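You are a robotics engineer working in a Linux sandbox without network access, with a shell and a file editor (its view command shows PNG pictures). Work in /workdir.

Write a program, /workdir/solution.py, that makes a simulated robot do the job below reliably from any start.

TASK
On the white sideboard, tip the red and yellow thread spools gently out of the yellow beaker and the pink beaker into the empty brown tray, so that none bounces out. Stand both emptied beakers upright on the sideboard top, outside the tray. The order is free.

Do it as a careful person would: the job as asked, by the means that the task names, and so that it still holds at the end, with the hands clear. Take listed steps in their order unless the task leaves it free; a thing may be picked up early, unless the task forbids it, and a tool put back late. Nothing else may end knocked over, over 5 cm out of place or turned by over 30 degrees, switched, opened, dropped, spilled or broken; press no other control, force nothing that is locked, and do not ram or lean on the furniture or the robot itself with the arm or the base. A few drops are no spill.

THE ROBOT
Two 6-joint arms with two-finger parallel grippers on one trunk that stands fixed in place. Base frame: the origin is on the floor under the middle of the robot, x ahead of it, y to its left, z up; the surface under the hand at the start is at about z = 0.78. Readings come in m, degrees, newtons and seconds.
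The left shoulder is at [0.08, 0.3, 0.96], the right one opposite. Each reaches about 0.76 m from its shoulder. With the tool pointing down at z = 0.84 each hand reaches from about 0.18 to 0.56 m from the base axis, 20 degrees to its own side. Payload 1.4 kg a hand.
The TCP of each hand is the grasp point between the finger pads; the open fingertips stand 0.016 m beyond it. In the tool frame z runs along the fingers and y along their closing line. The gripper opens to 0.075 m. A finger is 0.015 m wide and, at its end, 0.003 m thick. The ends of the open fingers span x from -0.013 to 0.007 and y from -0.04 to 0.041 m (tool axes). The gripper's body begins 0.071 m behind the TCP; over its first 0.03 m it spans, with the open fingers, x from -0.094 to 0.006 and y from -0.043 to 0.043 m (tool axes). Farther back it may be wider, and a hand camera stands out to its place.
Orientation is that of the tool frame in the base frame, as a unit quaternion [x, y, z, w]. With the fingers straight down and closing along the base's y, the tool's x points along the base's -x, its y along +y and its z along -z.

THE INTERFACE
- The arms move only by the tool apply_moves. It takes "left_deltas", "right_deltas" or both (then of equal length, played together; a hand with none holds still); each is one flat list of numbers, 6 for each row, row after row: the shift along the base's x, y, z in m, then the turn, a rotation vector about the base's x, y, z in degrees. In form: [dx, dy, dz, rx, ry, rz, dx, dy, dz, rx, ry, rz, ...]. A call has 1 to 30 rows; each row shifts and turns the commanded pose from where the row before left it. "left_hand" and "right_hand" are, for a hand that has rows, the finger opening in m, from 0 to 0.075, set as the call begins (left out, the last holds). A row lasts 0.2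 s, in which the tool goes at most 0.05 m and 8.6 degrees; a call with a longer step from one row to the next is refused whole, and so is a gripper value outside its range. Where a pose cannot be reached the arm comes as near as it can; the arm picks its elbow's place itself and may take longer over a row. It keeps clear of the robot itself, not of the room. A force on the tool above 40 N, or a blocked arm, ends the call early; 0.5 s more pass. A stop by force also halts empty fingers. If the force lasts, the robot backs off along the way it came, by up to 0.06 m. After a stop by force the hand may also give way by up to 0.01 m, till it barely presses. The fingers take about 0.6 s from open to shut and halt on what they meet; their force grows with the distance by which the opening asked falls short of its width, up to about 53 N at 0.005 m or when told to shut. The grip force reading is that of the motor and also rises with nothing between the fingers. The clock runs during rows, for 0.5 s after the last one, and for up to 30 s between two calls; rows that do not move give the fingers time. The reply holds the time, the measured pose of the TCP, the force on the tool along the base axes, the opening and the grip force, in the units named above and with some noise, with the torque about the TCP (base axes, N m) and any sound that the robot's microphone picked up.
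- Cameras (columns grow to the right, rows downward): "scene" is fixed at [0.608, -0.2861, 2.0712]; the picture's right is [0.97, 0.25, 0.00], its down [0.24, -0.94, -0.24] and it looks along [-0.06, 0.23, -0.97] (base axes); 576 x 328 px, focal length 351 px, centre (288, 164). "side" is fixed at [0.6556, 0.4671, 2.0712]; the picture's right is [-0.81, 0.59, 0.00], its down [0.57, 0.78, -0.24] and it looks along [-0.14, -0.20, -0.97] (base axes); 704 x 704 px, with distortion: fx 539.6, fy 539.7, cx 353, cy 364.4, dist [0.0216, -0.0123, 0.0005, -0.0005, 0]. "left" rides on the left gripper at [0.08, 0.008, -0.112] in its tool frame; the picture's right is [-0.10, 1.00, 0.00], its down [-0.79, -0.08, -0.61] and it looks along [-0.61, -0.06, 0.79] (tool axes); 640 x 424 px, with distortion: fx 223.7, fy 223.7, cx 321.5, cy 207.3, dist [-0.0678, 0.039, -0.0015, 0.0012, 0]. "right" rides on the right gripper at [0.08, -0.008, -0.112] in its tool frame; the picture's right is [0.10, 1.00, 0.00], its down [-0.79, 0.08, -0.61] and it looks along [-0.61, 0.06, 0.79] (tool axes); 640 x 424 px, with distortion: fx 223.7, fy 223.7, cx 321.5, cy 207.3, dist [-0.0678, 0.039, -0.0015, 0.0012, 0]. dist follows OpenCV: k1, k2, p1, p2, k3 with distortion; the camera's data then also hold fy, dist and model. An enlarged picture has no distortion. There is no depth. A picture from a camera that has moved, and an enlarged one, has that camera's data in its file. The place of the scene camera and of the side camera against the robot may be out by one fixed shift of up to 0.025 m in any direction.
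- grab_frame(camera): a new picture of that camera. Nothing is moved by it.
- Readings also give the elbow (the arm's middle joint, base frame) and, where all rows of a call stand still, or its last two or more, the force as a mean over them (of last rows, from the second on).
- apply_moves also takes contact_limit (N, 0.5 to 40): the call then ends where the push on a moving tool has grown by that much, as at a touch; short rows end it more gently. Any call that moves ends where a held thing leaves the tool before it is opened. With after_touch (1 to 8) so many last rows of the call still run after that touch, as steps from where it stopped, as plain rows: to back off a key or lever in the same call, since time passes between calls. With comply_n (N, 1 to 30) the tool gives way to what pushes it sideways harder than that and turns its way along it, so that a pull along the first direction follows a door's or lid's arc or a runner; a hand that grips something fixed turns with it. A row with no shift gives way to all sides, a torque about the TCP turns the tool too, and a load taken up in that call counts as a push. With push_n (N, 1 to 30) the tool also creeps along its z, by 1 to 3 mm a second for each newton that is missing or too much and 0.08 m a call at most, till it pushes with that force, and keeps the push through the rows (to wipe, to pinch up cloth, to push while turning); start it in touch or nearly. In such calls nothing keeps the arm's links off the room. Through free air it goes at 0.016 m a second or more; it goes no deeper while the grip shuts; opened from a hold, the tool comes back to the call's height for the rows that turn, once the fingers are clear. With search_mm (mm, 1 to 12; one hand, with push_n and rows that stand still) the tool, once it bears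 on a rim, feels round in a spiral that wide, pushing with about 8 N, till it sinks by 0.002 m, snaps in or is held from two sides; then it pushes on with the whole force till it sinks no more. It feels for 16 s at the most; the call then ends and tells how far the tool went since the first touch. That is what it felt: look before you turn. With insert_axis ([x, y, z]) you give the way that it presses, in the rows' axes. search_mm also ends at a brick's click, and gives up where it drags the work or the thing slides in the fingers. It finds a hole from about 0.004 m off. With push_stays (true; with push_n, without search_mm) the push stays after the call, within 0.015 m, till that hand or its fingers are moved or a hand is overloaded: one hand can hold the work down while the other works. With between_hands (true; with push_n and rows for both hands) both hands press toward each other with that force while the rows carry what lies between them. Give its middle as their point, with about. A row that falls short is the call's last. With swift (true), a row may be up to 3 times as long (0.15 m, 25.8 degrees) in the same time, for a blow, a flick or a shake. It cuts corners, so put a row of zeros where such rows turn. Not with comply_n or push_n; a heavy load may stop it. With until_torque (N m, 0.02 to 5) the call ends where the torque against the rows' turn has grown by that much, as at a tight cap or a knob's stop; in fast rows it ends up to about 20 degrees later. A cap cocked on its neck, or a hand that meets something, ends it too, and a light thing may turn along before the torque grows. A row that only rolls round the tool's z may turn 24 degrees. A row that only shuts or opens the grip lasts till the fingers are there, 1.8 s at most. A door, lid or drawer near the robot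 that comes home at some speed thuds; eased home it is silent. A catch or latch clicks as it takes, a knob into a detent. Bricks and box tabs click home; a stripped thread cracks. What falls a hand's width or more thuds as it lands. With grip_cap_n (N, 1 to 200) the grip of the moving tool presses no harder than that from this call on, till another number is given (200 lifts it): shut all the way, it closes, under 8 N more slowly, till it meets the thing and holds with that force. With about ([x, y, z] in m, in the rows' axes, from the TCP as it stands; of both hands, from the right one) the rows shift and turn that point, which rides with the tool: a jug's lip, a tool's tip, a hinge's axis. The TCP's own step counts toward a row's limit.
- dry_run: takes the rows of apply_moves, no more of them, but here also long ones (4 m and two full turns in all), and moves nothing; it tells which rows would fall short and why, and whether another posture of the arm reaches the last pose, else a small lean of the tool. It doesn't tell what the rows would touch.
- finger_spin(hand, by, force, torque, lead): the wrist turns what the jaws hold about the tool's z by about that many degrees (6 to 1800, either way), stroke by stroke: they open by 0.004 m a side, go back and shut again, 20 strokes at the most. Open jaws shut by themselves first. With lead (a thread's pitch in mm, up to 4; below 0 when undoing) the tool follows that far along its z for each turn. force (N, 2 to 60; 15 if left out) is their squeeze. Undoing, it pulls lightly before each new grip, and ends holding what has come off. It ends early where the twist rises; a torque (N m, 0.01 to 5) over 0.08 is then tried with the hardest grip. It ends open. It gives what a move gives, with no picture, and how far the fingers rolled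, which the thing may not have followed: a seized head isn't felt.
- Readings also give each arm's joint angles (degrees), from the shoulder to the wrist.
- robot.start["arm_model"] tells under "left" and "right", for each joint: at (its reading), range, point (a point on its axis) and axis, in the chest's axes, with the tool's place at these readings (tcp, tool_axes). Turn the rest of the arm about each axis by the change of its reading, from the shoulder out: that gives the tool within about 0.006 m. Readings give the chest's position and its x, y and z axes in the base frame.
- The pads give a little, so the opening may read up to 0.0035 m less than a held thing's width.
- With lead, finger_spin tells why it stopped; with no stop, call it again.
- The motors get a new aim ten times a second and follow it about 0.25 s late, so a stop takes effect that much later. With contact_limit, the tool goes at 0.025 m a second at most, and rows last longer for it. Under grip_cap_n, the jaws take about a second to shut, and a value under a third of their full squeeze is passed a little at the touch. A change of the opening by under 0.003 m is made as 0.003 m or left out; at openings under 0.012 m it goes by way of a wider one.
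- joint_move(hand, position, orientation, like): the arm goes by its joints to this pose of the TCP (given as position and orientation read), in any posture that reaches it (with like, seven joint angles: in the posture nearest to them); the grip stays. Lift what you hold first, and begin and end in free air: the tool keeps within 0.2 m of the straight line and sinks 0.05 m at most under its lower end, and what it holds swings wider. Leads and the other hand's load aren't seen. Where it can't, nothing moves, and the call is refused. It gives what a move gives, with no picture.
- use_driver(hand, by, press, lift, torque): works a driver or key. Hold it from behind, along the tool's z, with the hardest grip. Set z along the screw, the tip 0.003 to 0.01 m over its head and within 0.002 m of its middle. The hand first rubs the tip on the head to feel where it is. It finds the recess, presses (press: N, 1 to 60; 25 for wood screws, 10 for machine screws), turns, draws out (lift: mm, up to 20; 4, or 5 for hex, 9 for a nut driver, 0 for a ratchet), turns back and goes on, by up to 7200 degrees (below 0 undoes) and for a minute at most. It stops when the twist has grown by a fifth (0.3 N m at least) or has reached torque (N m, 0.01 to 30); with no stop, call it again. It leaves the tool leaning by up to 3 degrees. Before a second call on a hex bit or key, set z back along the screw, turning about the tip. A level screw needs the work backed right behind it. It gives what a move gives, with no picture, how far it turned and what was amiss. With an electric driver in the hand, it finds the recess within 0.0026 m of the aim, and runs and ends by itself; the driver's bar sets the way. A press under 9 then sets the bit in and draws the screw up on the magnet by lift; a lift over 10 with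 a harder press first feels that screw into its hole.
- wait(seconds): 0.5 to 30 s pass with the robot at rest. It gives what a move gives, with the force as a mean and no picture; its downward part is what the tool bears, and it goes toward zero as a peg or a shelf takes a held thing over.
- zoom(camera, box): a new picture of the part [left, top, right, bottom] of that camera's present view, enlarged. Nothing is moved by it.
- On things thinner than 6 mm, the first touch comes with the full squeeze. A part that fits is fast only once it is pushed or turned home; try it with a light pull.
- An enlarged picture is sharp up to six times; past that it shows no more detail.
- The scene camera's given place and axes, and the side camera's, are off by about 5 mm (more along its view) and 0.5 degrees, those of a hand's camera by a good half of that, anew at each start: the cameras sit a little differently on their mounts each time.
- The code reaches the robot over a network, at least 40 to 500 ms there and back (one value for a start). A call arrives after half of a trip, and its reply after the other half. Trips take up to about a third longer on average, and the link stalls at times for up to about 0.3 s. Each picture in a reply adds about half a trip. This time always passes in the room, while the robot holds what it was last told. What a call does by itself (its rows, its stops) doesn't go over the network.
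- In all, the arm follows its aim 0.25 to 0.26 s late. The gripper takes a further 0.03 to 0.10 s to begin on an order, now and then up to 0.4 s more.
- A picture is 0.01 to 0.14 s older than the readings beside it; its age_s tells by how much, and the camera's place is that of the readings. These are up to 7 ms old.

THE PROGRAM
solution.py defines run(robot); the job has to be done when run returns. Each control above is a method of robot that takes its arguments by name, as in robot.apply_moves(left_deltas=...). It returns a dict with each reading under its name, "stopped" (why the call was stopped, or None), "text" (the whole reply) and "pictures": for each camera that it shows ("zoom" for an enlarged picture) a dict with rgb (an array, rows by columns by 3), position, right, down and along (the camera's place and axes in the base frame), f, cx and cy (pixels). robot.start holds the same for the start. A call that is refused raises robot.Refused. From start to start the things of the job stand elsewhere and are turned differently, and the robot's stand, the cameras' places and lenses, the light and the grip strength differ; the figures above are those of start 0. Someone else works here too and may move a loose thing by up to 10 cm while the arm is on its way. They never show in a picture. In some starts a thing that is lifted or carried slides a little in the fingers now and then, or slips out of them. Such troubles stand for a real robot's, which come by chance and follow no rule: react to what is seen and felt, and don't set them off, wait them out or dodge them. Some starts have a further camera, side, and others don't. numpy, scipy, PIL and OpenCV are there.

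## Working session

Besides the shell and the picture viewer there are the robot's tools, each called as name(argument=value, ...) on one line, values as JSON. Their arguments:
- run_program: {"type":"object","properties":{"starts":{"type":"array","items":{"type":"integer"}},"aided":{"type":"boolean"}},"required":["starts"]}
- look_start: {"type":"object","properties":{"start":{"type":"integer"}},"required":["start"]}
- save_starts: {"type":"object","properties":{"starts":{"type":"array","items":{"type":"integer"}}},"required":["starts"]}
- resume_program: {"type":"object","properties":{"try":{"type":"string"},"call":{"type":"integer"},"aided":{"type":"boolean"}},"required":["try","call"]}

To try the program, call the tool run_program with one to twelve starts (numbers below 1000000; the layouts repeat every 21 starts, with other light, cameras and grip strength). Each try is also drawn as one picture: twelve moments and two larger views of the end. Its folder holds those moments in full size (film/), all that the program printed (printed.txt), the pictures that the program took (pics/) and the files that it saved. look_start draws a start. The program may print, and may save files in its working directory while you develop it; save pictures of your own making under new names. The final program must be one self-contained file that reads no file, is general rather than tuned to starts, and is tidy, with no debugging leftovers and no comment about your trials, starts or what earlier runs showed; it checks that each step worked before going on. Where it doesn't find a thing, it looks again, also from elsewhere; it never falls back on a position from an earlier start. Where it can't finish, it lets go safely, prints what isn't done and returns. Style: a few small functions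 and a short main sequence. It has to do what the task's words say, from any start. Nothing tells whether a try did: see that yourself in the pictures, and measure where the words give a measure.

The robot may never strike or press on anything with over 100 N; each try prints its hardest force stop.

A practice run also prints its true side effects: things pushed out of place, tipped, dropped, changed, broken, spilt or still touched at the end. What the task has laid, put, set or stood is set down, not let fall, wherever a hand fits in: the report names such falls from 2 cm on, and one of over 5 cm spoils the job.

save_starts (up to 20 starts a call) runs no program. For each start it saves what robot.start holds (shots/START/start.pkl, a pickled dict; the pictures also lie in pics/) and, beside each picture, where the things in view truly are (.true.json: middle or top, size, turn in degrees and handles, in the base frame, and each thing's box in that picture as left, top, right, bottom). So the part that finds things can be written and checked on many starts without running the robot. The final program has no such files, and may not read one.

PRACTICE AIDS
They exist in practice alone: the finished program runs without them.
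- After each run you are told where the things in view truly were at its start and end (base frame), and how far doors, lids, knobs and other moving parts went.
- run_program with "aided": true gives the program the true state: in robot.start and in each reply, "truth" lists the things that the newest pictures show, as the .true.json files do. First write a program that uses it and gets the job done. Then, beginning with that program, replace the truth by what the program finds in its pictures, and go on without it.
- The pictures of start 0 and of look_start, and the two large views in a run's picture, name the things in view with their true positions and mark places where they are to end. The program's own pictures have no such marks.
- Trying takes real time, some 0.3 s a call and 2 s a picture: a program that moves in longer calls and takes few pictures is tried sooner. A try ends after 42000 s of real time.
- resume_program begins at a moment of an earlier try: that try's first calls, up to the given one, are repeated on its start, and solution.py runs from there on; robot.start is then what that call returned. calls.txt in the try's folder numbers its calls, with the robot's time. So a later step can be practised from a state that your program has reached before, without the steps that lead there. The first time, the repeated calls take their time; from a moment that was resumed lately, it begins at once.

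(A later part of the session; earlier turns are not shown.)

```bash
cd /workdir && cat > survey.py <<'E'
import pickle, json, glob, os, sys
import numpy as np
for s in range(40):
    st=pickle.load(open(f'shots/{s}/start.pkl','rb'))
    th={}
    for f in glob.glob(f'shots/{s}/pics/*.true.json'):
        for t in json.load(open(f))['things']:
            th[(t['name'],tuple(t.get('centre',t.get('top'))))]=t
    print('---',s,list(st['pictures']), st['left_position'], st['right_position'], st['chest position'], 'scene',st['pictures']['scene']['position'], st['pictures']['scene']['rgb'].shape, st['pictures']['scene']['f'])
    for (n,c),t in sorted(th.items()):
        if any(k in n for k in ('beaker','tray','spool','sideboard top','sticky')) and 'drawer' not in n:
            print('   ',n,c,t.get('size'),t.get('yaw'),t.get('tilt'),t.get('foot_top_z'))
E
python3 survey.py
```

```text
--- 0 ['scene', 'right', 'left', 'side'] [0.3973, 0.2977, 0.8853] [0.3978, -0.2977, 0.8845] [-0.0, -0.0001, 0.96] scene [ 0.608  -0.2861  2.0712] (328, 576, 3) 351.1
    catch-all tray (0.475, 0.098, 0.8) [0.3, 0.2, 0.04] -93.0 0 [0.78, 0.82]
    plastic beaker (0.52, -0.2, 0.823) [0.07, 0.067, 0.085] 0.0 0 [0.78, 0.865]
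    plastic beaker (0.52, 0.3, 0.823) [0.07, 0.067, 0.085] 0.0 0 [0.78, 0.865]
    sideboard top (0.652, 0.095, 0.78) [1.19, 0.475] -90.0 None None
    sticky notes pack (0.515, 0.056, 0.795) [0.11, 0.07, 0.022] -3.0 0 [0.784, 0.806]
    thread spool (0.52, -0.2, 0.809) [0.028, 0.028, 0.05] 0.0 0 [0.784, 0.834]
    thread spool (0.52, 0.3, 0.809) [0.028, 0.028, 0.05] 0.0 0 [0.784, 0.834]
--- 1 ['scene', 'right', 'left', 'side'] [0.3992, 0.3029, 0.8856] [0.3982, -0.303, 0.8845] [-0.0001, -0.0001, 0.9601] scene [0.5814 0.1575 2.1214] (328, 576, 3) 288.6
    catch-all tray (0.482, 0.039, 0.8) [0.3, 0.2, 0.04] 88.0 0 [0.78, 0.82]
    plastic beaker (0.47, -0.25, 0.823) [0.07, 0.067, 0.085] 0.0 0 [0.78, 0.865]
    plastic beaker (0.47, 0.25, 0.823) [0.07, 0.067, 0.085] 0.0 0 [0.78, 0.865]
    sideboard top (0.602, 0.045, 0.78) [1.19, 0.475] -90.0 None None
    sticky notes pack (0.441, 0.08, 0.795) [0.11, 0.07, 0.022] 178.0 0 [0.784, 0.806]
    thread spool (0.47, -0.25, 0.809) [0.028, 0.028, 0.05] 0.0 0 [0.784, 0.834]
    thread spool (0.47, 0.25, 0.809) [0.028, 0.028, 0.05] 0.0 0 [0.784, 0.834]
--- 2 ['scene', 'right', 'left', 'side'] [0.3973, 0.3005, 0.8852] [0.3089, -0.5525, 0.8858] [-0.0, 0.0, 0.9601] scene [ 0.675  -0.7956  1.8071] (328, 576, 3) 325.2
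    catch-all tray (0.563, -0.041, 0.8) [0.3, 0.2, 0.04] 80.0 0 [0.78, 0.82]
    plastic beaker (0.57, -0.3, 0.823) [0.07, 0.067, 0.085] 0.0 0 [0.78, 0.865]
    plastic beaker (0.57, 0.2, 0.823) [0.07, 0.067, 0.085] 0.0 0 [0.78, 0.865]
    sideboard top (0.702, -0.005, 0.78) [1.19, 0.475] -90.0 None None
    sticky notes pack (0.528, 0.005, 0.795) [0.11, 0.07, 0.022] 170.0 0 [0.784, 0.806]
    thread spool (0.57, -0.3, 0.809) [0.028, 0.028, 0.05] 0.0 0 [0.784, 0.834]
    thread spool (0.57, 0.2, 0.809) [0.028, 0.028, 0.05] 0.0 0 [0.784, 0.834]
--- 3 ['scene', 'right', 'left', 'side'] [0.3983, 0.2991, 0.8852] [0.3964, -0.2996, 0.8841] [0.0002, 0.0, 0.9602] scene [0.3854 0.0613 2.1188] (328, 576, 3) 321.1
    catch-all tray (0.497, -0.081, 0.8) [0.3, 0.2, 0.04] 5.0 0 [0.78, 0.82]
    plastic beaker (0.47, -0.25, 0.823) [0.07, 0.067, 0.085] 0.0 0 [0.78, 0.865]
    plastic beaker (0.47, 0.25, 0.823) [0.07, 0.067, 0.085] 0.0 0 [0.78, 0.865]
    sideboard top (0.602, 0.045, 0.78) [1.19, 0.475] -90.0 None None
    sticky notes pack (0.533, -0.035, 0.795) [0.11, 0.07, 0.022] 95.0 0 [0.784, 0.806]
    thread spool (0.47, -0.25, 0.809) [0.028, 0.028, 0.05] 0.0 0 [0.784, 0.834]
    thread spool (0.47, 0.25, 0.809) [0.028, 0.028, 0.05] 0.0 0 [0.784, 0.834]
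--- 4 ['scene', 'right', 'left', 'side'] [0.3982, 0.3027, 0.885] [0.3973, -0.3002, 0.8843] [0.0001, -0.0, 0.9601] scene [0.6213 0.1763 2.1173] (328, 576, 3) 393.9
    catch-all tray (0.468, -0.038, 0.8) [0.3, 0.2, 0.04] -97.0 0 [0.78, 0.82]
    plastic beaker (0.47, -0.25, 0.823) [0.07, 0.067, 0.085] 0.0 0 [0.78, 0.865]
    plastic beaker (0.47, 0.25, 0.823) [0.07, 0.067, 0.085] 0.0 0 [0.78, 0.865]
    sideboard top (0.602, 0.045, 0.78) [1.19, 0.475] -90.0 None None
    sticky notes pack (0.505, -0.083, 0.795) [0.11, 0.07, 0.022] -7.0 0 [0.784, 0.806]
    thread spool (0.47, -0.25, 0.809) [0.028, 0.028, 0.05] 0.0 0 [0.784, 0.834]
    thread spool (0.47, 0.25, 0.809) [0.028, 0.028, 0.05] 0.0 0 [0.784, 0.834]
--- 5 ['scene', 'right', 'left', 'side'] [0.3939, 0.3011, 0.8885] [0.2977, -0.5641, 0.8867] [-0.0, -0.0001, 0.9599] scene [ 0.5637 -0.1907  2.1129] (328, 576, 3) 362.5
    catch-all tray (0.518, -0.083, 0.8) [0.3, 0.2, 0.04] -79.0 0 [0.78, 0.82]
    plastic beaker (0.52, -0.3, 0.823) [0.07, 0.067, 0.085] 0.0 0 [0.78, 0.865]
    plastic beaker (0.52, 0.2, 0.823) [0.07, 0.067, 0.085] 0.0 0 [0.78, 0.865]
    sideboard top (0.652, -0.005, 0.78) [1.19, 0.475] -90.0 None None
    thread spool (0.52, -0.3, 0.809) [0.028, 0.028, 0.05] 0.0 0 [0.784, 0.834]
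    thread spool (0.52, 0.2, 0.809) [0.028, 0.028, 0.05] 0.0 0 [0.784, 0.834]
--- 6 ['scene', 'right', 'left', 'side'] [0.3977, 0.3004, 0.8851] [0.3045, -0.559, 0.8869] [0.0003, 0.0, 0.9599] scene [0.6918 0.4315 2.0427] (328, 576, 3) 272.9
    catch-all tray (0.551, -0.067, 0.8) [0.3, 0.2, 0.04] 77.0 0 [0.78, 0.82]
    plastic beaker (0.57, -0.3, 0.823) [0.07, 0.067, 0.085] 0.0 0 [0.78, 0.865]
    plastic beaker (0.57, 0.2, 0.823) [0.07, 0.067, 0.085] 0.0 0 [0.78, 0.865]
    sideboard top (0.702, -0.005, 0.78) [1.19, 0.475] -90.0 None None
    sticky notes pack (0.519, -0.018, 0.795) [0.11, 0.07, 0.022] 167.0 0 [0.784, 0.806]
    thread spool (0.57, -0.3, 0.809) [0.028, 0.028, 0.05] 0.0 0 [0.784, 0.834]
    thread spool (0.57, 0.2, 0.809) [0.028, 0.028, 0.05] 0.0 0 [0.784, 0.834]
--- 7 ['scene', 'right', 'left', 'side'] [0.3972, 0.2996, 0.893] [0.3105, -0.5557, 0.8869] [-0.0002, 0.0001, 0.96] scene [ 0.1731 -0.7892  1.7079] (328, 576, 3) 310.0
    catch-all tray (0.511, -0.037, 0.8) [0.3, 0.2, 0.04] 88.0 0 [0.78, 0.82]
    plastic beaker (0.52, -0.3, 0.823) [0.07, 0.067, 0.085] 0.0 0 [0.78, 0.865]
    plastic beaker (0.52, 0.2, 0.823) [0.07, 0.067, 0.085] 0.0 0 [0.78, 0.865]
    sideboard top (0.652, -0.005, 0.78) [1.19, 0.475] -90.0 None None
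    sticky notes pack (0.47, 0.004, 0.795) [0.11, 0.07, 0.022] 178.0 0 [0.784, 0.806]
    thread spool (0.52, -0.3, 0.809) [0.028, 0.028, 0.05] 0.0 0 [0.784, 0.834]
    thread spool (0.52, 0.2, 0.809) [0.028, 0.028, 0.05] 0.0 0 [0.784, 0.834]
--- 8 ['scene', 'right', 'left', 'side'] [0.3964, 0.2979, 0.8852] [0.3973, -0.2996, 0.8841] [-0.0, -0.0, 0.96] scene [ 0.7437 -0.6487  1.8638] (328, 576, 3) 342.9
    catch-all tray (0.475, -0.049, 0.8) [0.3, 0.2, 0.04] 90.0 0 [0.78, 0.82]
    plastic beaker (0.47, -0.25, 0.823) [0.07, 0.067, 0.085] 0.0 0 [0.78, 0.865]
    plastic beaker (0.47, 0.25, 0.823) [0.07, 0.067, 0.085] 0.0 0 [0.78, 0.865]
    sideboard top (0.602, 0.045, 0.78) [1.19, 0.475] -90.0 None None
    sticky notes pack (0.433, -0.009, 0.795) [0.11, 0.07, 0.022] -180.0 0 [0.784, 0.806]
    thread spool (0.47, -0.25, 0.809) [0.028, 0.028, 0.05] 0.0 0 [0.784, 0.834]
    thread spool (0.47, 0.25, 0.809) [0.028, 0.028, 0.05] 0.0 0 [0.784, 0.834]
--- 9 ['scene', 'right', 'left', 'side'] [0.3983, 0.3031, 0.8858] [0.3987, -0.3017, 0.8843] [0.0001, 0.0, 0.9597] scene [0.6013 0.8812 1.7612] (328, 576, 3) 296.1
    catch-all tray (0.508, -0.029, 0.8) [0.3, 0.2, 0.04] 109.0 0 [0.78, 0.82]
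    plastic beaker (0.52, -0.25, 0.823) [0.07, 0.067, 0.085] 0.0 0 [0.78, 0.865]
    plastic beaker (0.52, 0.25, 0.823) [0.07, 0.067, 0.085] 0.0 0 [0.78, 0.865]
    sideboard top (0.652, 0.045, 0.78) [1.19, 0.475] -90.0 None None
    sticky notes pack (0.455, -0.004, 0.795) [0.11, 0.07, 0.022] -161.0 0 [0.784, 0.806]
    thread spool (0.52, -0.25, 0.809) [0.028, 0.028, 0.05] 0.0 0 [0.784, 0.834]
    thread spool (0.52, 0.25, 0.809) [0.028, 0.028, 0.05] 0.0 0 [0.784, 0.834]
--- 10 ['scene', 'right', 'left', 'side'] [0.3963, 0.3036, 0.8865] [0.3974, -0.3007, 0.8848] [0.0, -0.0, 0.9599] scene [0.5884 0.9075 1.7856] (328, 576, 3) 295.4
    catch-all tray (0.511, 0.023, 0.8) [0.3, 0.2, 0.04] -95.0 0 [0.78, 0.82]
    plastic beaker (0.52, -0.2, 0.823) [0.07, 0.067, 0.085] 0.0 0 [0.78, 0.865]
    plastic beaker (0.52, 0.3, 0.823) [0.07, 0.067, 0.085] 0.0 0 [0.78, 0.865]
    sideboard top (0.652, 0.095, 0.78) [1.19, 0.475] -90.0 None None
    sticky notes pack (0.549, -0.021, 0.795) [0.11, 0.07, 0.022] -5.0 0 [0.784, 0.806]
    thread spool (0.52, -0.2, 0.809) [0.028, 0.028, 0.05] 0.0 0 [0.784, 0.834]
    thread spool (0.52, 0.3, 0.809) [0.028, 0.028, 0.05] 0.0 0 [0.784, 0.834]
--- 11 ['scene', 'right', 'left', 'side'] [0.3995, 0.2975, 0.8853] [0.3972, -0.2997, 0.8844] [-0.0001, 0.0, 0.9599] scene [0.8282 0.1711 2.0978] (328, 576, 3) 360.2
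    catch-all tray (0.545, -0.047, 0.8) [0.3, 0.2, 0.04] 3.0 0 [0.78, 0.82]
    plastic beaker (0.52, -0.2, 0.823) [0.07, 0.067, 0.085] 0.0 0 [0.78, 0.865]
    plastic beaker (0.52, 0.3, 0.823) [0.07, 0.067, 0.085] 0.0 0 [0.78, 0.865]
    sideboard top (0.652, 0.095, 0.78) [1.19, 0.475] -90.0 None None
    sticky notes pack (0.583, -0.003, 0.795) [0.11, 0.07, 0.022] 93.0 0 [0.784, 0.806]
    thread spool (0.52, -0.2, 0.809) [0.028, 0.028, 0.05] 0.0 0 [0.784, 0.834]
    thread spool (0.52, 0.3, 0.809) [0.028, 0.028, 0.05] 0.0 0 [0.784, 0.834]
--- 12 ['scene', 'right', 'left', 'side'] [0.3982, 0.3006, 0.8845] [0.3975, -0.3003, 0.8834] [0.0, 0.0, 0.9599] scene [0.6316 0.1449 2.1327] (328, 576, 3) 425.1
    catch-all tray (0.531, -0.039, 0.8) [0.3, 0.2, 0.04] -89.0 0 [0.78, 0.82]
    plastic beaker (0.57, -0.25, 0.823) [0.07, 0.067, 0.085] 0.0 0 [0.78, 0.865]
    plastic beaker (0.57, 0.25, 0.823) [0.07, 0.067, 0.085] 0.0 0 [0.78, 0.865]
    sideboard top (0.702, 0.045, 0.78) [1.19, 0.475] -90.0 None None
    sticky notes pack (0.573, -0.079, 0.795) [0.11, 0.07, 0.022] 1.0 0 [0.784, 0.806]
    thread spool (0.57, -0.25, 0.809) [0.028, 0.028, 0.05] 0.0 0 [0.784, 0.834]
    thread spool (0.57, 0.25, 0.809) [0.028, 0.028, 0.05] 0.0 0 [0.784, 0.834]
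--- 13 ['scene', 'right', 'left', 'side'] [0.3943, 0.3008, 0.8873] [0.3973, -0.3007, 0.8844] [0.0001, -0.0002, 0.9599] scene [ 0.7096 -0.6779  1.8617] (328, 576, 3) 334.9
    catch-all tray (0.497, 0.037, 0.8) [0.3, 0.2, 0.04] -96.0 0 [0.78, 0.82]
    plastic beaker (0.52, -0.25, 0.823) [0.07, 0.067, 0.085] 0.0 0 [0.78, 0.865]
    plastic beaker (0.52, 0.25, 0.823) [0.07, 0.067, 0.085] 0.0 0 [0.78, 0.865]
    sideboard top (0.652, 0.045, 0.78) [1.19, 0.475] -90.0 None None
    sticky notes pack (0.534, -0.007, 0.795) [0.11, 0.07, 0.022] -6.0 0 [0.784, 0.806]
    thread spool (0.52, -0.25, 0.809) [0.028, 0.028, 0.05] 0.0 0 [0.784, 0.834]
    thread spool (0.52, 0.25, 0.809) [0.028, 0.028, 0.05] 0.0 0 [0.784, 0.834]
--- 14 ['scene', 'right', 'left', 'side'] [0.3935, 0.2997, 0.8893] [0.3965, -0.3001, 0.8869] [0.0, -0.0, 0.9599] scene [ 0.8456 -1.0412  1.9833] (328, 576, 3) 450.4
    catch-all tray (0.551, -0.001, 0.8) [0.3, 0.2, 0.04] -71.0 0 [0.78, 0.82]
    plastic beaker (0.57, -0.25, 0.823) [0.07, 0.067, 0.085] 0.0 0 [0.78, 0.865]
    plastic beaker (0.57, 0.25, 0.823) [0.07, 0.067, 0.085] 0.0 0 [0.78, 0.865]
    sideboard top (0.702, 0.045, 0.78) [1.19, 0.475] -90.0 None None
    sticky notes pack (0.604, -0.025, 0.795) [0.11, 0.07, 0.022] 19.0 0 [0.784, 0.806]
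    thread spool (0.57, -0.25, 0.809) [0.028, 0.028, 0.05] 0.0 0 [0.784, 0.834]
    thread spool (0.57, 0.25, 0.809) [0.028, 0.028, 0.05] 0.0 0 [0.784, 0.834]
--- 15 ['scene', 'right', 'left', 'side'] [0.3979, 0.2998, 0.8855] [0.308, -0.5554, 0.8866] [0.0, -0.0001, 0.96] scene [0.2933 0.109  2.0853] (328, 576, 3) 450.6
    catch-all tray (0.541, -0.044, 0.8) [0.3, 0.2, 0.04] 94.0 0 [0.78, 0.82]
    plastic beaker (0.52, -0.3, 0.823) [0.07, 0.067, 0.085] 0.0 0 [0.78, 0.865]
    plastic beaker (0.52, 0.2, 0.823) [0.07, 0.067, 0.085] 0.0 0 [0.78, 0.865]
    sideboard top (0.652, -0.005, 0.78) [1.19, 0.475] -90.0 None None
    sticky notes pack (0.497, -0.007, 0.795) [0.11, 0.07, 0.022] -176.0 0 [0.784, 0.806]
    thread spool (0.52, -0.3, 0.809) [0.028, 0.028, 0.05] 0.0 0 [0.784, 0.834]
    thread spool (0.52, 0.2, 0.809) [0.028, 0.028, 0.05] 0.0 0 [0.784, 0.834]
--- 16 ['scene', 'right', 'left', 'side'] [0.3993, 0.3002, 0.8855] [0.3022, -0.5637, 0.8871] [0.0001, -0.0, 0.9601] scene [ 0.1819 -0.7834  1.725 ] (328, 576, 3) 310.8
    catch-all tray (0.501, -0.071, 0.8) [0.3, 0.2, 0.04] 95.0 0 [0.78, 0.82]
    plastic beaker (0.52, -0.3, 0.823) [0.07, 0.067, 0.085] 0.0 0 [0.78, 0.865]
    plastic beaker (0.52, 0.2, 0.823) [0.07, 0.067, 0.085] 0.0 0 [0.78, 0.865]
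    sideboard top (0.652, -0.005, 0.78) [1.19, 0.475] -90.0 None None
    sticky notes pack (0.456, -0.035, 0.795) [0.11, 0.07, 0.022] -175.0 0 [0.784, 0.806]
    thread spool (0.52, -0.3, 0.809) [0.028, 0.028, 0.05] 0.0 0 [0.784, 0.834]
    thread spool (0.52, 0.2, 0.809) [0.028, 0.028, 0.05] 0.0 0 [0.784, 0.834]
--- 17 ['scene', 'right', 'left', 'side'] [0.3972, 0.3001, 0.8853] [0.3969, -0.3002, 0.8843] [-0.0001, 0.0, 0.9601] scene [ 0.6445 -0.3416  2.0583] (328, 576, 3) 343.7
    catch-all tray (0.519, 0.029, 0.8) [0.3, 0.2, 0.04] 101.0 0 [0.78, 0.82]
    plastic beaker (0.52, -0.25, 0.823) [0.07, 0.067, 0.085] 0.0 0 [0.78, 0.865]
    plastic beaker (0.52, 0.25, 0.823) [0.07, 0.067, 0.085] 0.0 0 [0.78, 0.865]
    sideboard top (0.652, 0.045, 0.78) [1.19, 0.475] -90.0 None None
    sticky notes pack (0.47, 0.06, 0.795) [0.11, 0.07, 0.022] -169.0 0 [0.784, 0.806]
    thread spool (0.52, -0.25, 0.809) [0.028, 0.028, 0.05] 0.0 0 [0.784, 0.834]
    thread spool (0.52, 0.25, 0.809) [0.028, 0.028, 0.05] 0.0 0 [0.784, 0.834]
--- 18 ['scene', 'right', 'left', 'side'] [0.3986, 0.2978, 0.8855] [0.3972, -0.2997, 0.8844] [-0.0001, -0.0001, 0.9601] scene [0.518  0.8981 1.7359] (328, 576, 3) 317.2
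    catch-all tray (0.537, -0.012, 0.8) [0.3, 0.2, 0.04] -86.0 0 [0.78, 0.82]
    plastic beaker (0.52, -0.25, 0.823) [0.07, 0.067, 0.085] 0.0 0 [0.78, 0.865]
    plastic beaker (0.52, 0.25, 0.823) [0.07, 0.067, 0.085] 0.0 0 [0.78, 0.865]
    sideboard top (0.652, 0.045, 0.78) [1.19, 0.475] -90.0 None None
    sticky notes pack (0.582, -0.049, 0.795) [0.11, 0.07, 0.022] 4.0 0 [0.784, 0.806]
    thread spool (0.52, -0.25, 0.809) [0.028, 0.028, 0.05] 0.0 0 [0.784, 0.834]
    thread spool (0.52, 0.25, 0.809) [0.028, 0.028, 0.05] 0.0 0 [0.784, 0.834]
--- 19 ['scene', 'right', 'left', 'side'] [0.3964, 0.2972, 0.8848] [0.3972, -0.3018, 0.884] [0.0001, -0.0, 0.9599] scene [0.6797 0.083  2.1231] (328, 576, 3) 305.7
    catch-all tray (0.58, -0.086, 0.8) [0.3, 0.2, 0.04] 1.0 0 [0.78, 0.82]
    plastic beaker (0.52, -0.25, 0.823) [0.07, 0.067, 0.085] 0.0 0 [0.78, 0.865]
    plastic beaker (0.52, 0.25, 0.823) [0.07, 0.067, 0.085] 0.0 0 [0.78, 0.865]
    sideboard top (0.652, 0.045, 0.78) [1.19, 0.475] -90.0 None None
    sticky notes pack (0.619, -0.043, 0.795) [0.11, 0.07, 0.022] 91.0 0 [0.784, 0.806]
    thread spool (0.52, -0.25, 0.809) [0.028, 0.028, 0.05] 0.0 0 [0.784, 0.834]
    thread spool (0.52, 0.25, 0.809) [0.028, 0.028, 0.05] 0.0 0 [0.784, 0.834]
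--- 20 ['scene', 'right', 'left', 'side'] [0.3979, 0.2995, 0.8849] [0.3993, -0.3, 0.8845] [-0.0, 0.0001, 0.9599] scene [0.7692 0.8498 1.7715] (328, 576, 3) 273.1
    catch-all tray (0.504, -0.06, 0.8) [0.3, 0.2, 0.04] 2.0 0 [0.78, 0.82]
    plastic beaker (0.52, -0.25, 0.823) [0.07, 0.067, 0.085] 0.0 0 [0.78, 0.865]
    plastic beaker (0.52, 0.25, 0.823) [0.07, 0.067, 0.085] 0.0 0 [0.78, 0.865]
    sideboard top (0.652, 0.045, 0.78) [1.19, 0.475] -90.0 None None
    sticky notes pack (0.542, -0.017, 0.795) [0.11, 0.07, 0.022] 92.0 0 [0.784, 0.806]
    thread spool (0.52, -0.25, 0.809) [0.028, 0.028, 0.05] 0.0 0 [0.784, 0.834]
--- 21 ['scene', 'right', 'left', 'side'] [0.3973, 0.3001, 0.8854] [0.3978, -0.3023, 0.8845] [-0.0, -0.0, 0.9599] scene [ 0.7553 -0.0073  2.116 ] (328, 576, 3) 450.6
    catch-all tray (0.475, 0.098, 0.8) [0.3, 0.2, 0.04] -93.0 0 [0.78, 0.82]
    plastic beaker (0.52, -0.2, 0.823) [0.07, 0.067, 0.085] 0.0 0 [0.78, 0.865]
    plastic beaker (0.52, 0.3, 0.823) [0.07, 0.067, 0.085] 0.0 0 [0.78, 0.865]
    sideboard top (0.652, 0.095, 0.78) [1.19, 0.475] -90.0 None None
    sticky notes pack (0.515, 0.056, 0.795) [0.11, 0.07, 0.022] -3.0 0 [0.784, 0.806]
    thread spool (0.52, -0.2, 0.809) [0.028, 0.028, 0.05] 0.0 0 [0.784, 0.834]
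    thread spool (0.52, 0.3, 0.809) [0.028, 0.028, 0.05] 0.0 0 [0.784, 0.834]
--- 22 ['scene', 'right', 'left', 'side'] [0.3989, 0.2992, 0.886] [0.3978, -0.2996, 0.8846] [0.0, -0.0001, 0.96] scene [ 0.7696 -0.3071  2.0447] (328, 576, 3) 385.0
    catch-all tray (0.482, 0.039, 0.8) [0.3, 0.2, 0.04] 88.0 0 [0.78, 0.82]
    plastic beaker (0.47, -0.25, 0.823) [0.07, 0.067, 0.085] 0.0 0 [0.78, 0.865]
    plastic beaker (0.47, 0.25, 0.823) [0.07, 0.067, 0.085] 0.0 0 [0.78, 0.865]
    sideboard top (0.602, 0.045, 0.78) [1.19, 0.475] -90.0 None None
    sticky notes pack (0.441, 0.08, 0.795) [0.11, 0.07, 0.022] 178.0 0 [0.784, 0.806]
    thread spool (0.47, -0.25, 0.809) [0.028, 0.028, 0.05] 0.0 0 [0.784, 0.834]
    thread spool (0.47, 0.25, 0.809) [0.028, 0.028, 0.05] 0.0 0 [0.784, 0.834]
--- 23 ['scene', 'right', 'left', 'side'] [0.397, 0.2998, 0.8845] [0.3088, -0.5523, 0.886] [-0.0, 0.0, 0.9601] scene [ 0.2834 -0.6122  1.891 ] (328, 576, 3) 450.6
    catch-all tray (0.563, -0.041, 0.8) [0.3, 0.2, 0.04] 80.0 0 [0.78, 0.82]
    plastic beaker (0.57, -0.3, 0.823) [0.07, 0.067, 0.085] 0.0 0 [0.78, 0.865]
    plastic beaker (0.57, 0.2, 0.823) [0.07, 0.067, 0.085] 0.0 0 [0.78, 0.865]
    sideboard top (0.702, -0.005, 0.78) [1.19, 0.475] -90.0 None None
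    sticky notes pack (0.528, 0.005, 0.795) [0.11, 0.07, 0.022] 170.0 0 [0.784, 0.806]
    thread spool (0.57, -0.3, 0.809) [0.028, 0.028, 0.05] 0.0 0 [0.784, 0.834]
    thread spool (0.57, 0.2, 0.809) [0.028, 0.028, 0.05] 0.0 0 [0.784, 0.834]
--- 24 ['scene', 'right', 'left', 'side'] [0.3985, 0.3012, 0.8852] [0.3972, -0.3012, 0.8844] [-0.0002, 0.0001, 0.96] scene [0.7541 0.6844 1.9025] (328, 576, 3) 268.4
    catch-all tray (0.497, -0.081, 0.8) [0.3, 0.2, 0.04] 5.0 0 [0.78, 0.82]
    plastic beaker (0.47, -0.25, 0.823) [0.07, 0.067, 0.085] 0.0 0 [0.78, 0.865]
    plastic beaker (0.47, 0.25, 0.823) [0.07, 0.067, 0.085] 0.0 0 [0.78, 0.865]
    sideboard top (0.602, 0.045, 0.78) [1.19, 0.475] -90.0 None None
    sticky notes pack (0.533, -0.035, 0.795) [0.11, 0.07, 0.022] 95.0 0 [0.784, 0.806]
    thread spool (0.47, -0.25, 0.809) [0.028, 0.028, 0.05] 0.0 0 [0.784, 0.834]
    thread spool (0.47, 0.25, 0.809) [0.028, 0.028, 0.05] 0.0 0 [0.784, 0.834]
--- 25 ['scene', 'right', 'left', 'side'] [0.3978, 0.3, 0.8852] [0.3974, -0.302, 0.8841] [0.0001, 0.0001, 0.9598] scene [0.5442 1.0776 2.0583] (328, 576, 3) 398.2
    catch-all tray (0.468, -0.038, 0.8) [0.3, 0.2, 0.04] -97.0 0 [0.78, 0.82]
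    plastic beaker (0.47, -0.25, 0.823) [0.07, 0.067, 0.085] 0.0 0 [0.78, 0.865]
    plastic beaker (0.47, 0.25, 0.823) [0.07, 0.067, 0.085] 0.0 0 [0.78, 0.865]
    sideboard top (0.602, 0.045, 0.78) [1.19, 0.475] -90.0 None None
    sticky notes pack (0.505, -0.083, 0.795) [0.11, 0.07, 0.022] -7.0 0 [0.784, 0.806]
    thread spool (0.47, -0.25, 0.809) [0.028, 0.028, 0.05] 0.0 0 [0.784, 0.834]
    thread spool (0.47, 0.25, 0.809) [0.028, 0.028, 0.05] 0.0 0 [0.784, 0.834]
--- 26 ['scene', 'right', 'left', 'side'] [0.3958, 0.3003, 0.8882] [0.2975, -0.564, 0.8865] [0.0, 0.0001, 0.9599] scene [ 0.0734 -0.6751  1.7544] (328, 576, 3) 320.1
    catch-all tray (0.518, -0.083, 0.8) [0.3, 0.2, 0.04] -79.0 0 [0.78, 0.82]
    plastic beaker (0.52, -0.3, 0.823) [0.07, 0.067, 0.085] 0.0 0 [0.78, 0.865]
    plastic beaker (0.52, 0.2, 0.823) [0.07, 0.067, 0.085] 0.0 0 [0.78, 0.865]
    sideboard top (0.652, -0.005, 0.78) [1.19, 0.475] -90.0 None None
    thread spool (0.52, -0.3, 0.809) [0.028, 0.028, 0.05] 0.0 0 [0.784, 0.834]
    thread spool (0.52, 0.2, 0.809) [0.028, 0.028, 0.05] 0.0 0 [0.784, 0.834]
--- 27 ['scene', 'right', 'left', 'side'] [0.3976, 0.3024, 0.8851] [0.3044, -0.559, 0.8867] [0.0001, -0.0, 0.9599] scene [ 0.7857 -0.8336  1.754 ] (328, 576, 3) 339.6
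    catch-all tray (0.551, -0.067, 0.8) [0.3, 0.2, 0.04] 77.0 0 [0.78, 0.82]
    plastic beaker (0.57, -0.3, 0.823) [0.07, 0.067, 0.085] 0.0 0 [0.78, 0.865]
    plastic beaker (0.57, 0.2, 0.823) [0.07, 0.067, 0.085] 0.0 0 [0.78, 0.865]
    sideboard top (0.702, -0.005, 0.78) [1.19, 0.475] -90.0 None None
    sticky notes pack (0.519, -0.018, 0.795) [0.11, 0.07, 0.022] 167.0 0 [0.784, 0.806]
    thread spool (0.57, -0.3, 0.809) [0.028, 0.028, 0.05] 0.0 0 [0.784, 0.834]
    thread spool (0.57, 0.2, 0.809) [0.028, 0.028, 0.05] 0.0 0 [0.784, 0.834]
--- 28 ['scene', 'right', 'left', 'side'] [0.3991, 0.3034, 0.8941] [0.3107, -0.5554, 0.887] [-0.0001, 0.0001, 0.9598] scene [ 0.3688 -0.7881  1.7886] (328, 576, 3) 309.1
    catch-all tray (0.511, -0.037, 0.8) [0.3, 0.2, 0.04] 88.0 0 [0.78, 0.82]
    plastic beaker (0.52, -0.3, 0.823) [0.07, 0.067, 0.085] 0.0 0 [0.78, 0.865]
    plastic beaker (0.52, 0.2, 0.823) [0.07, 0.067, 0.085] 0.0 0 [0.78, 0.865]
    sideboard top (0.652, -0.005, 0.78) [1.19, 0.475] -90.0 None None
    sticky notes pack (0.47, 0.004, 0.795) [0.11, 0.07, 0.022] 178.0 0 [0.784, 0.806]
    thread spool (0.52, -0.3, 0.809) [0.028, 0.028, 0.05] 0.0 0 [0.784, 0.834]
    thread spool (0.52, 0.2, 0.809) [0.028, 0.028, 0.05] 0.0 0 [0.784, 0.834]
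--- 29 ['scene', 'right', 'left', 'side'] [0.3964, 0.2981, 0.8852] [0.3972, -0.2994, 0.8844] [-0.0001, -0.0, 0.9602] scene [0.6218 0.0844 2.1237] (328, 576, 3) 295.8
    catch-all tray (0.475, -0.049, 0.8) [0.3, 0.2, 0.04] 90.0 0 [0.78, 0.82]
    plastic beaker (0.47, -0.25, 0.823) [0.07, 0.067, 0.085] 0.0 0 [0.78, 0.865]
    plastic beaker (0.47, 0.25, 0.823) [0.07, 0.067, 0.085] 0.0 0 [0.78, 0.865]
    sideboard top (0.602, 0.045, 0.78) [1.19, 0.475] -90.0 None None
    sticky notes pack (0.433, -0.009, 0.795) [0.11, 0.07, 0.022] -180.0 0 [0.784, 0.806]
    thread spool (0.47, -0.25, 0.809) [0.028, 0.028, 0.05] 0.0 0 [0.784, 0.834]
    thread spool (0.47, 0.25, 0.809) [0.028, 0.028, 0.05] 0.0 0 [0.784, 0.834]
--- 30 ['scene', 'right', 'left', 'side'] [0.398, 0.2999, 0.8858] [0.3991, -0.2997, 0.8842] [0.0001, -0.0002, 0.9599] scene [ 0.4751 -0.7668  1.7816] (328, 576, 3) 312.9
    catch-all tray (0.508, -0.029, 0.8) [0.3, 0.2, 0.04] 109.0 0 [0.78, 0.82]
    plastic beaker (0.52, -0.25, 0.823) [0.07, 0.067, 0.085] 0.0 0 [0.78, 0.865]
    plastic beaker (0.52, 0.25, 0.823) [0.07, 0.067, 0.085] 0.0 0 [0.78, 0.865]
    sideboard top (0.652, 0.045, 0.78) [1.19, 0.475] -90.0 None None
    sticky notes pack (0.455, -0.004, 0.795) [0.11, 0.07, 0.022] -161.0 0 [0.784, 0.806]
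    thread spool (0.52, -0.25, 0.809) [0.028, 0.028, 0.05] 0.0 0 [0.784, 0.834]
    thread spool (0.52, 0.25, 0.809) [0.028, 0.028, 0.05] 0.0 0 [0.784, 0.834]
--- 31 ['scene', 'right', 'left', 'side'] [0.3963, 0.2986, 0.8863] [0.3975, -0.2995, 0.8843] [-0.0002, -0.0001, 0.9599] scene [0.445  0.892  1.7904] (328, 576, 3) 338.7
    catch-all tray (0.511, 0.023, 0.8) [0.3, 0.2, 0.04] -95.0 0 [0.78, 0.82]
    plastic beaker (0.52, -0.2, 0.823) [0.07, 0.067, 0.085] 0.0 0 [0.78, 0.865]
    plastic beaker (0.52, 0.3, 0.823) [0.07, 0.067, 0.085] 0.0 0 [0.78, 0.865]
    sideboard top (0.652, 0.095, 0.78) [1.19, 0.475] -90.0 None None
    sticky notes pack (0.549, -0.021, 0.795) [0.11, 0.07, 0.022] -5.0 0 [0.784, 0.806]
    thread spool (0.52, -0.2, 0.809) [0.028, 0.028, 0.05] 0.0 0 [0.784, 0.834]
    thread spool (0.52, 0.3, 0.809) [0.028, 0.028, 0.05] 0.0 0 [0.784, 0.834]
--- 32 ['scene', 'right', 'left', 'side'] [0.3991, 0.2985, 0.8855] [0.3971, -0.2998, 0.8844] [-0.0, -0.0001, 0.96] scene [ 0.7774 -0.3002  2.0381] (328, 576, 3) 370.1
    catch-all tray (0.545, -0.047, 0.8) [0.3, 0.2, 0.04] 3.0 0 [0.78, 0.82]
    plastic beaker (0.52, -0.2, 0.823) [0.07, 0.067, 0.085] 0.0 0 [0.78, 0.865]
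    plastic beaker (0.52, 0.3, 0.823) [0.07, 0.067, 0.085] 0.0 0 [0.78, 0.865]
    sideboard top (0.652, 0.095, 0.78) [1.19, 0.475] -90.0 None None
    sticky notes pack (0.583, -0.003, 0.795) [0.11, 0.07, 0.022] 93.0 0 [0.784, 0.806]
    thread spool (0.52, -0.2, 0.809) [0.028, 0.028, 0.05] 0.0 0 [0.784, 0.834]
    thread spool (0.52, 0.3, 0.809) [0.028, 0.028, 0.05] 0.0 0 [0.784, 0.834]
--- 33 ['scene', 'right', 'left', 'side'] [0.3982, 0.3022, 0.8848] [0.3975, -0.3022, 0.8835] [-0.0002, 0.0001, 0.9601] scene [0.8331 0.7626 1.854 ] (328, 576, 3) 267.5
    catch-all tray (0.531, -0.039, 0.8) [0.3, 0.2, 0.04] -89.0 0 [0.78, 0.82]
    plastic beaker (0.57, -0.25, 0.823) [0.07, 0.067, 0.085] 0.0 0 [0.78, 0.865]
    plastic beaker (0.57, 0.25, 0.823) [0.07, 0.067, 0.085] 0.0 0 [0.78, 0.865]
    sideboard top (0.702, 0.045, 0.78) [1.19, 0.475] -90.0 None None
    sticky notes pack (0.573, -0.079, 0.795) [0.11, 0.07, 0.022] 1.0 0 [0.784, 0.806]
    thread spool (0.57, -0.25, 0.809) [0.028, 0.028, 0.05] 0.0 0 [0.784, 0.834]
    thread spool (0.57, 0.25, 0.809) [0.028, 0.028, 0.05] 0.0 0 [0.784, 0.834]
--- 34 ['scene', 'right', 'left', 'side'] [0.3965, 0.2999, 0.8874] [0.3971, -0.3012, 0.8842] [-0.0001, 0.0, 0.96] scene [ 0.6505 -0.8391  1.7046] (328, 576, 3) 327.4
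    catch-all tray (0.497, 0.037, 0.8) [0.3, 0.2, 0.04] -96.0 0 [0.78, 0.82]
    plastic beaker (0.52, -0.25, 0.823) [0.07, 0.067, 0.085] 0.0 0 [0.78, 0.865]
    plastic beaker (0.52, 0.25, 0.823) [0.07, 0.067, 0.085] 0.0 0 [0.78, 0.865]
    sideboard top (0.652, 0.045, 0.78) [1.19, 0.475] -90.0 None None
    sticky notes pack (0.534, -0.007, 0.795) [0.11, 0.07, 0.022] -6.0 0 [0.784, 0.806]
    thread spool (0.52, -0.25, 0.809) [0.028, 0.028, 0.05] 0.0 0 [0.784, 0.834]
    thread spool (0.52, 0.25, 0.809) [0.028, 0.028, 0.05] 0.0 0 [0.784, 0.834]
--- 35 ['scene', 'right', 'left', 'side'] [0.3943, 0.3007, 0.8892] [0.3953, -0.2996, 0.8859] [0.0, 0.0001, 0.9599] scene [ 0.6304 -0.1481  2.1159] (328, 576, 3) 381.1
    catch-all tray (0.551, -0.001, 0.8) [0.3, 0.2, 0.04] -71.0 0 [0.78, 0.82]
    plastic beaker (0.57, -0.25, 0.823) [0.07, 0.067, 0.085] 0.0 0 [0.78, 0.865]
    plastic beaker (0.57, 0.25, 0.823) [0.07, 0.067, 0.085] 0.0 0 [0.78, 0.865]
    sideboard top (0.702, 0.045, 0.78) [1.19, 0.475] -90.0 None None
    sticky notes pack (0.604, -0.025, 0.795) [0.11, 0.07, 0.022] 19.0 0 [0.784, 0.806]
    thread spool (0.57, -0.25, 0.809) [0.028, 0.028, 0.05] 0.0 0 [0.784, 0.834]
    thread spool (0.57, 0.25, 0.809) [0.028, 0.028, 0.05] 0.0 0 [0.784, 0.834]
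--- 36 ['scene', 'right', 'left', 'side'] [0.3979, 0.2996, 0.8853] [0.308, -0.5553, 0.8865] [-0.0001, 0.0001, 0.9599] scene [ 0.1597 -0.7587  1.7271] (328, 576, 3) 309.6
    catch-all tray (0.541, -0.044, 0.8) [0.3, 0.2, 0.04] 94.0 0 [0.78, 0.82]
    plastic beaker (0.52, -0.3, 0.823) [0.07, 0.067, 0.085] 0.0 0 [0.78, 0.865]
    plastic beaker (0.52, 0.2, 0.823) [0.07, 0.067, 0.085] 0.0 0 [0.78, 0.865]
    sideboard top (0.652, -0.005, 0.78) [1.19, 0.475] -90.0 None None
    sticky notes pack (0.497, -0.007, 0.795) [0.11, 0.07, 0.022] -176.0 0 [0.784, 0.806]
    thread spool (0.52, -0.3, 0.809) [0.028, 0.028, 0.05] 0.0 0 [0.784, 0.834]
    thread spool (0.52, 0.2, 0.809) [0.028, 0.028, 0.05] 0.0 0 [0.784, 0.834]
--- 37 ['scene', 'right', 'left', 'side'] [0.3996, 0.3004, 0.8857] [0.3019, -0.5631, 0.8875] [-0.0001, 0.0001, 0.96] scene [ 0.2273 -0.7861  1.7448] (328, 576, 3) 309.2
    catch-all tray (0.501, -0.071, 0.8) [0.3, 0.2, 0.04] 95.0 0 [0.78, 0.82]
    plastic beaker (0.52, -0.3, 0.823) [0.07, 0.067, 0.085] 0.0 0 [0.78, 0.865]
    plastic beaker (0.52, 0.2, 0.823) [0.07, 0.067, 0.085] 0.0 0 [0.78, 0.865]
    sideboard top (0.652, -0.005, 0.78) [1.19, 0.475] -90.0 None None
    sticky notes pack (0.456, -0.035, 0.795) [0.11, 0.07, 0.022] -175.0 0 [0.784, 0.806]
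    thread spool (0.52, -0.3, 0.809) [0.028, 0.028, 0.05] 0.0 0 [0.784, 0.834]
    thread spool (0.52, 0.2, 0.809) [0.028, 0.028, 0.05] 0.0 0 [0.784, 0.834]
--- 38 ['scene', 'right', 'left', 'side'] [0.397, 0.2978, 0.8848] [0.3966, -0.3023, 0.8843] [-0.0001, 0.0001, 0.9601] scene [ 0.6893 -0.8243  1.7114] (328, 576, 3) 328.7
    catch-all tray (0.519, 0.029, 0.8) [0.3, 0.2, 0.04] 101.0 0 [0.78, 0.82]
    plastic beaker (0.52, -0.25, 0.823) [0.07, 0.067, 0.085] 0.0 0 [0.78, 0.865]
    plastic beaker (0.52, 0.25, 0.823) [0.07, 0.067, 0.085] 0.0 0 [0.78, 0.865]
    sideboard top (0.652, 0.045, 0.78) [1.19, 0.475] -90.0 None None
    sticky notes pack (0.47, 0.06, 0.795) [0.11, 0.07, 0.022] -169.0 0 [0.784, 0.806]
    thread spool (0.52, -0.25, 0.809) [0.028, 0.028, 0.05] 0.0 0 [0.784, 0.834]
    thread spool (0.52, 0.25, 0.809) [0.028, 0.028, 0.05] 0.0 0 [0.784, 0.834]
--- 39 ['scene', 'right', 'left', 'side'] [0.3986, 0.3027, 0.885] [0.3974, -0.3031, 0.8844] [-0.0, 0.0002, 0.9599] scene [ 0.5887 -0.0638  2.123 ] (328, 576, 3) 369.9
    catch-all tray (0.537, -0.012, 0.8) [0.3, 0.2, 0.04] -86.0 0 [0.78, 0.82]
    plastic beaker (0.52, -0.25, 0.823) [0.07, 0.067, 0.085] 0.0 0 [0.78, 0.865]
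    plastic beaker (0.52, 0.25, 0.823) [0.07, 0.067, 0.085] 0.0 0 [0.78, 0.865]
    sideboard top (0.652, 0.045, 0.78) [1.19, 0.475] -90.0 None None
    sticky notes pack (0.582, -0.049, 0.795) [0.11, 0.07, 0.022] 4.0 0 [0.784, 0.806]
    thread spool (0.52, -0.25, 0.809) [0.028, 0.028, 0.05] 0.0 0 [0.784, 0.834]
    thread spool (0.52, 0.25, 0.809) [0.028, 0.028, 0.05] 0.0 0 [0.784, 0.834]
```

```bash
cd /workdir && mkdir -p dev && cat > dev/mont.py <<'E'
import pickle, sys, cv2, numpy as np
cam=sys.argv[1]; out=sys.argv[2]; cols=int(sys.argv[3]); ss=[int(a) for a in sys.argv[4:]]
ims=[]
for s in ss:
    st=pickle.load(open(f'/workdir/shots/{s}/start.pkl','rb'))
    if cam not in st['pictures']: continue
    im=st['pictures'][cam]['rgb'][:,:,::-1].copy()
    cv2.putText(im,str(s),(5,20),0,0.7,(0,255,0),2)
    ims.append(im)
H=max(i.shape[0] for i in ims); W=max(i.shape[1] for i in ims)
ims=[cv2.copyMakeBorder(i,0,H-i.shape[0],0,W-i.shape[1],0) for i in ims]
while len(ims)%cols: ims.append(np.zeros_like(ims[0]))
cv2.imwrite(out,np.vstack([np.hstack(ims[i:i+cols]) for i in range(0,len(ims),cols)]))
E
python3 dev/mont.py scene dev/m1.png 3 0 1 2 3 4 5 6 7 8 9 10 11; python3 dev/mont.py scene dev/m2.png 3 12 13 14 15 16 17 18 19 20 21 22 23
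```

```text
(no output)
```

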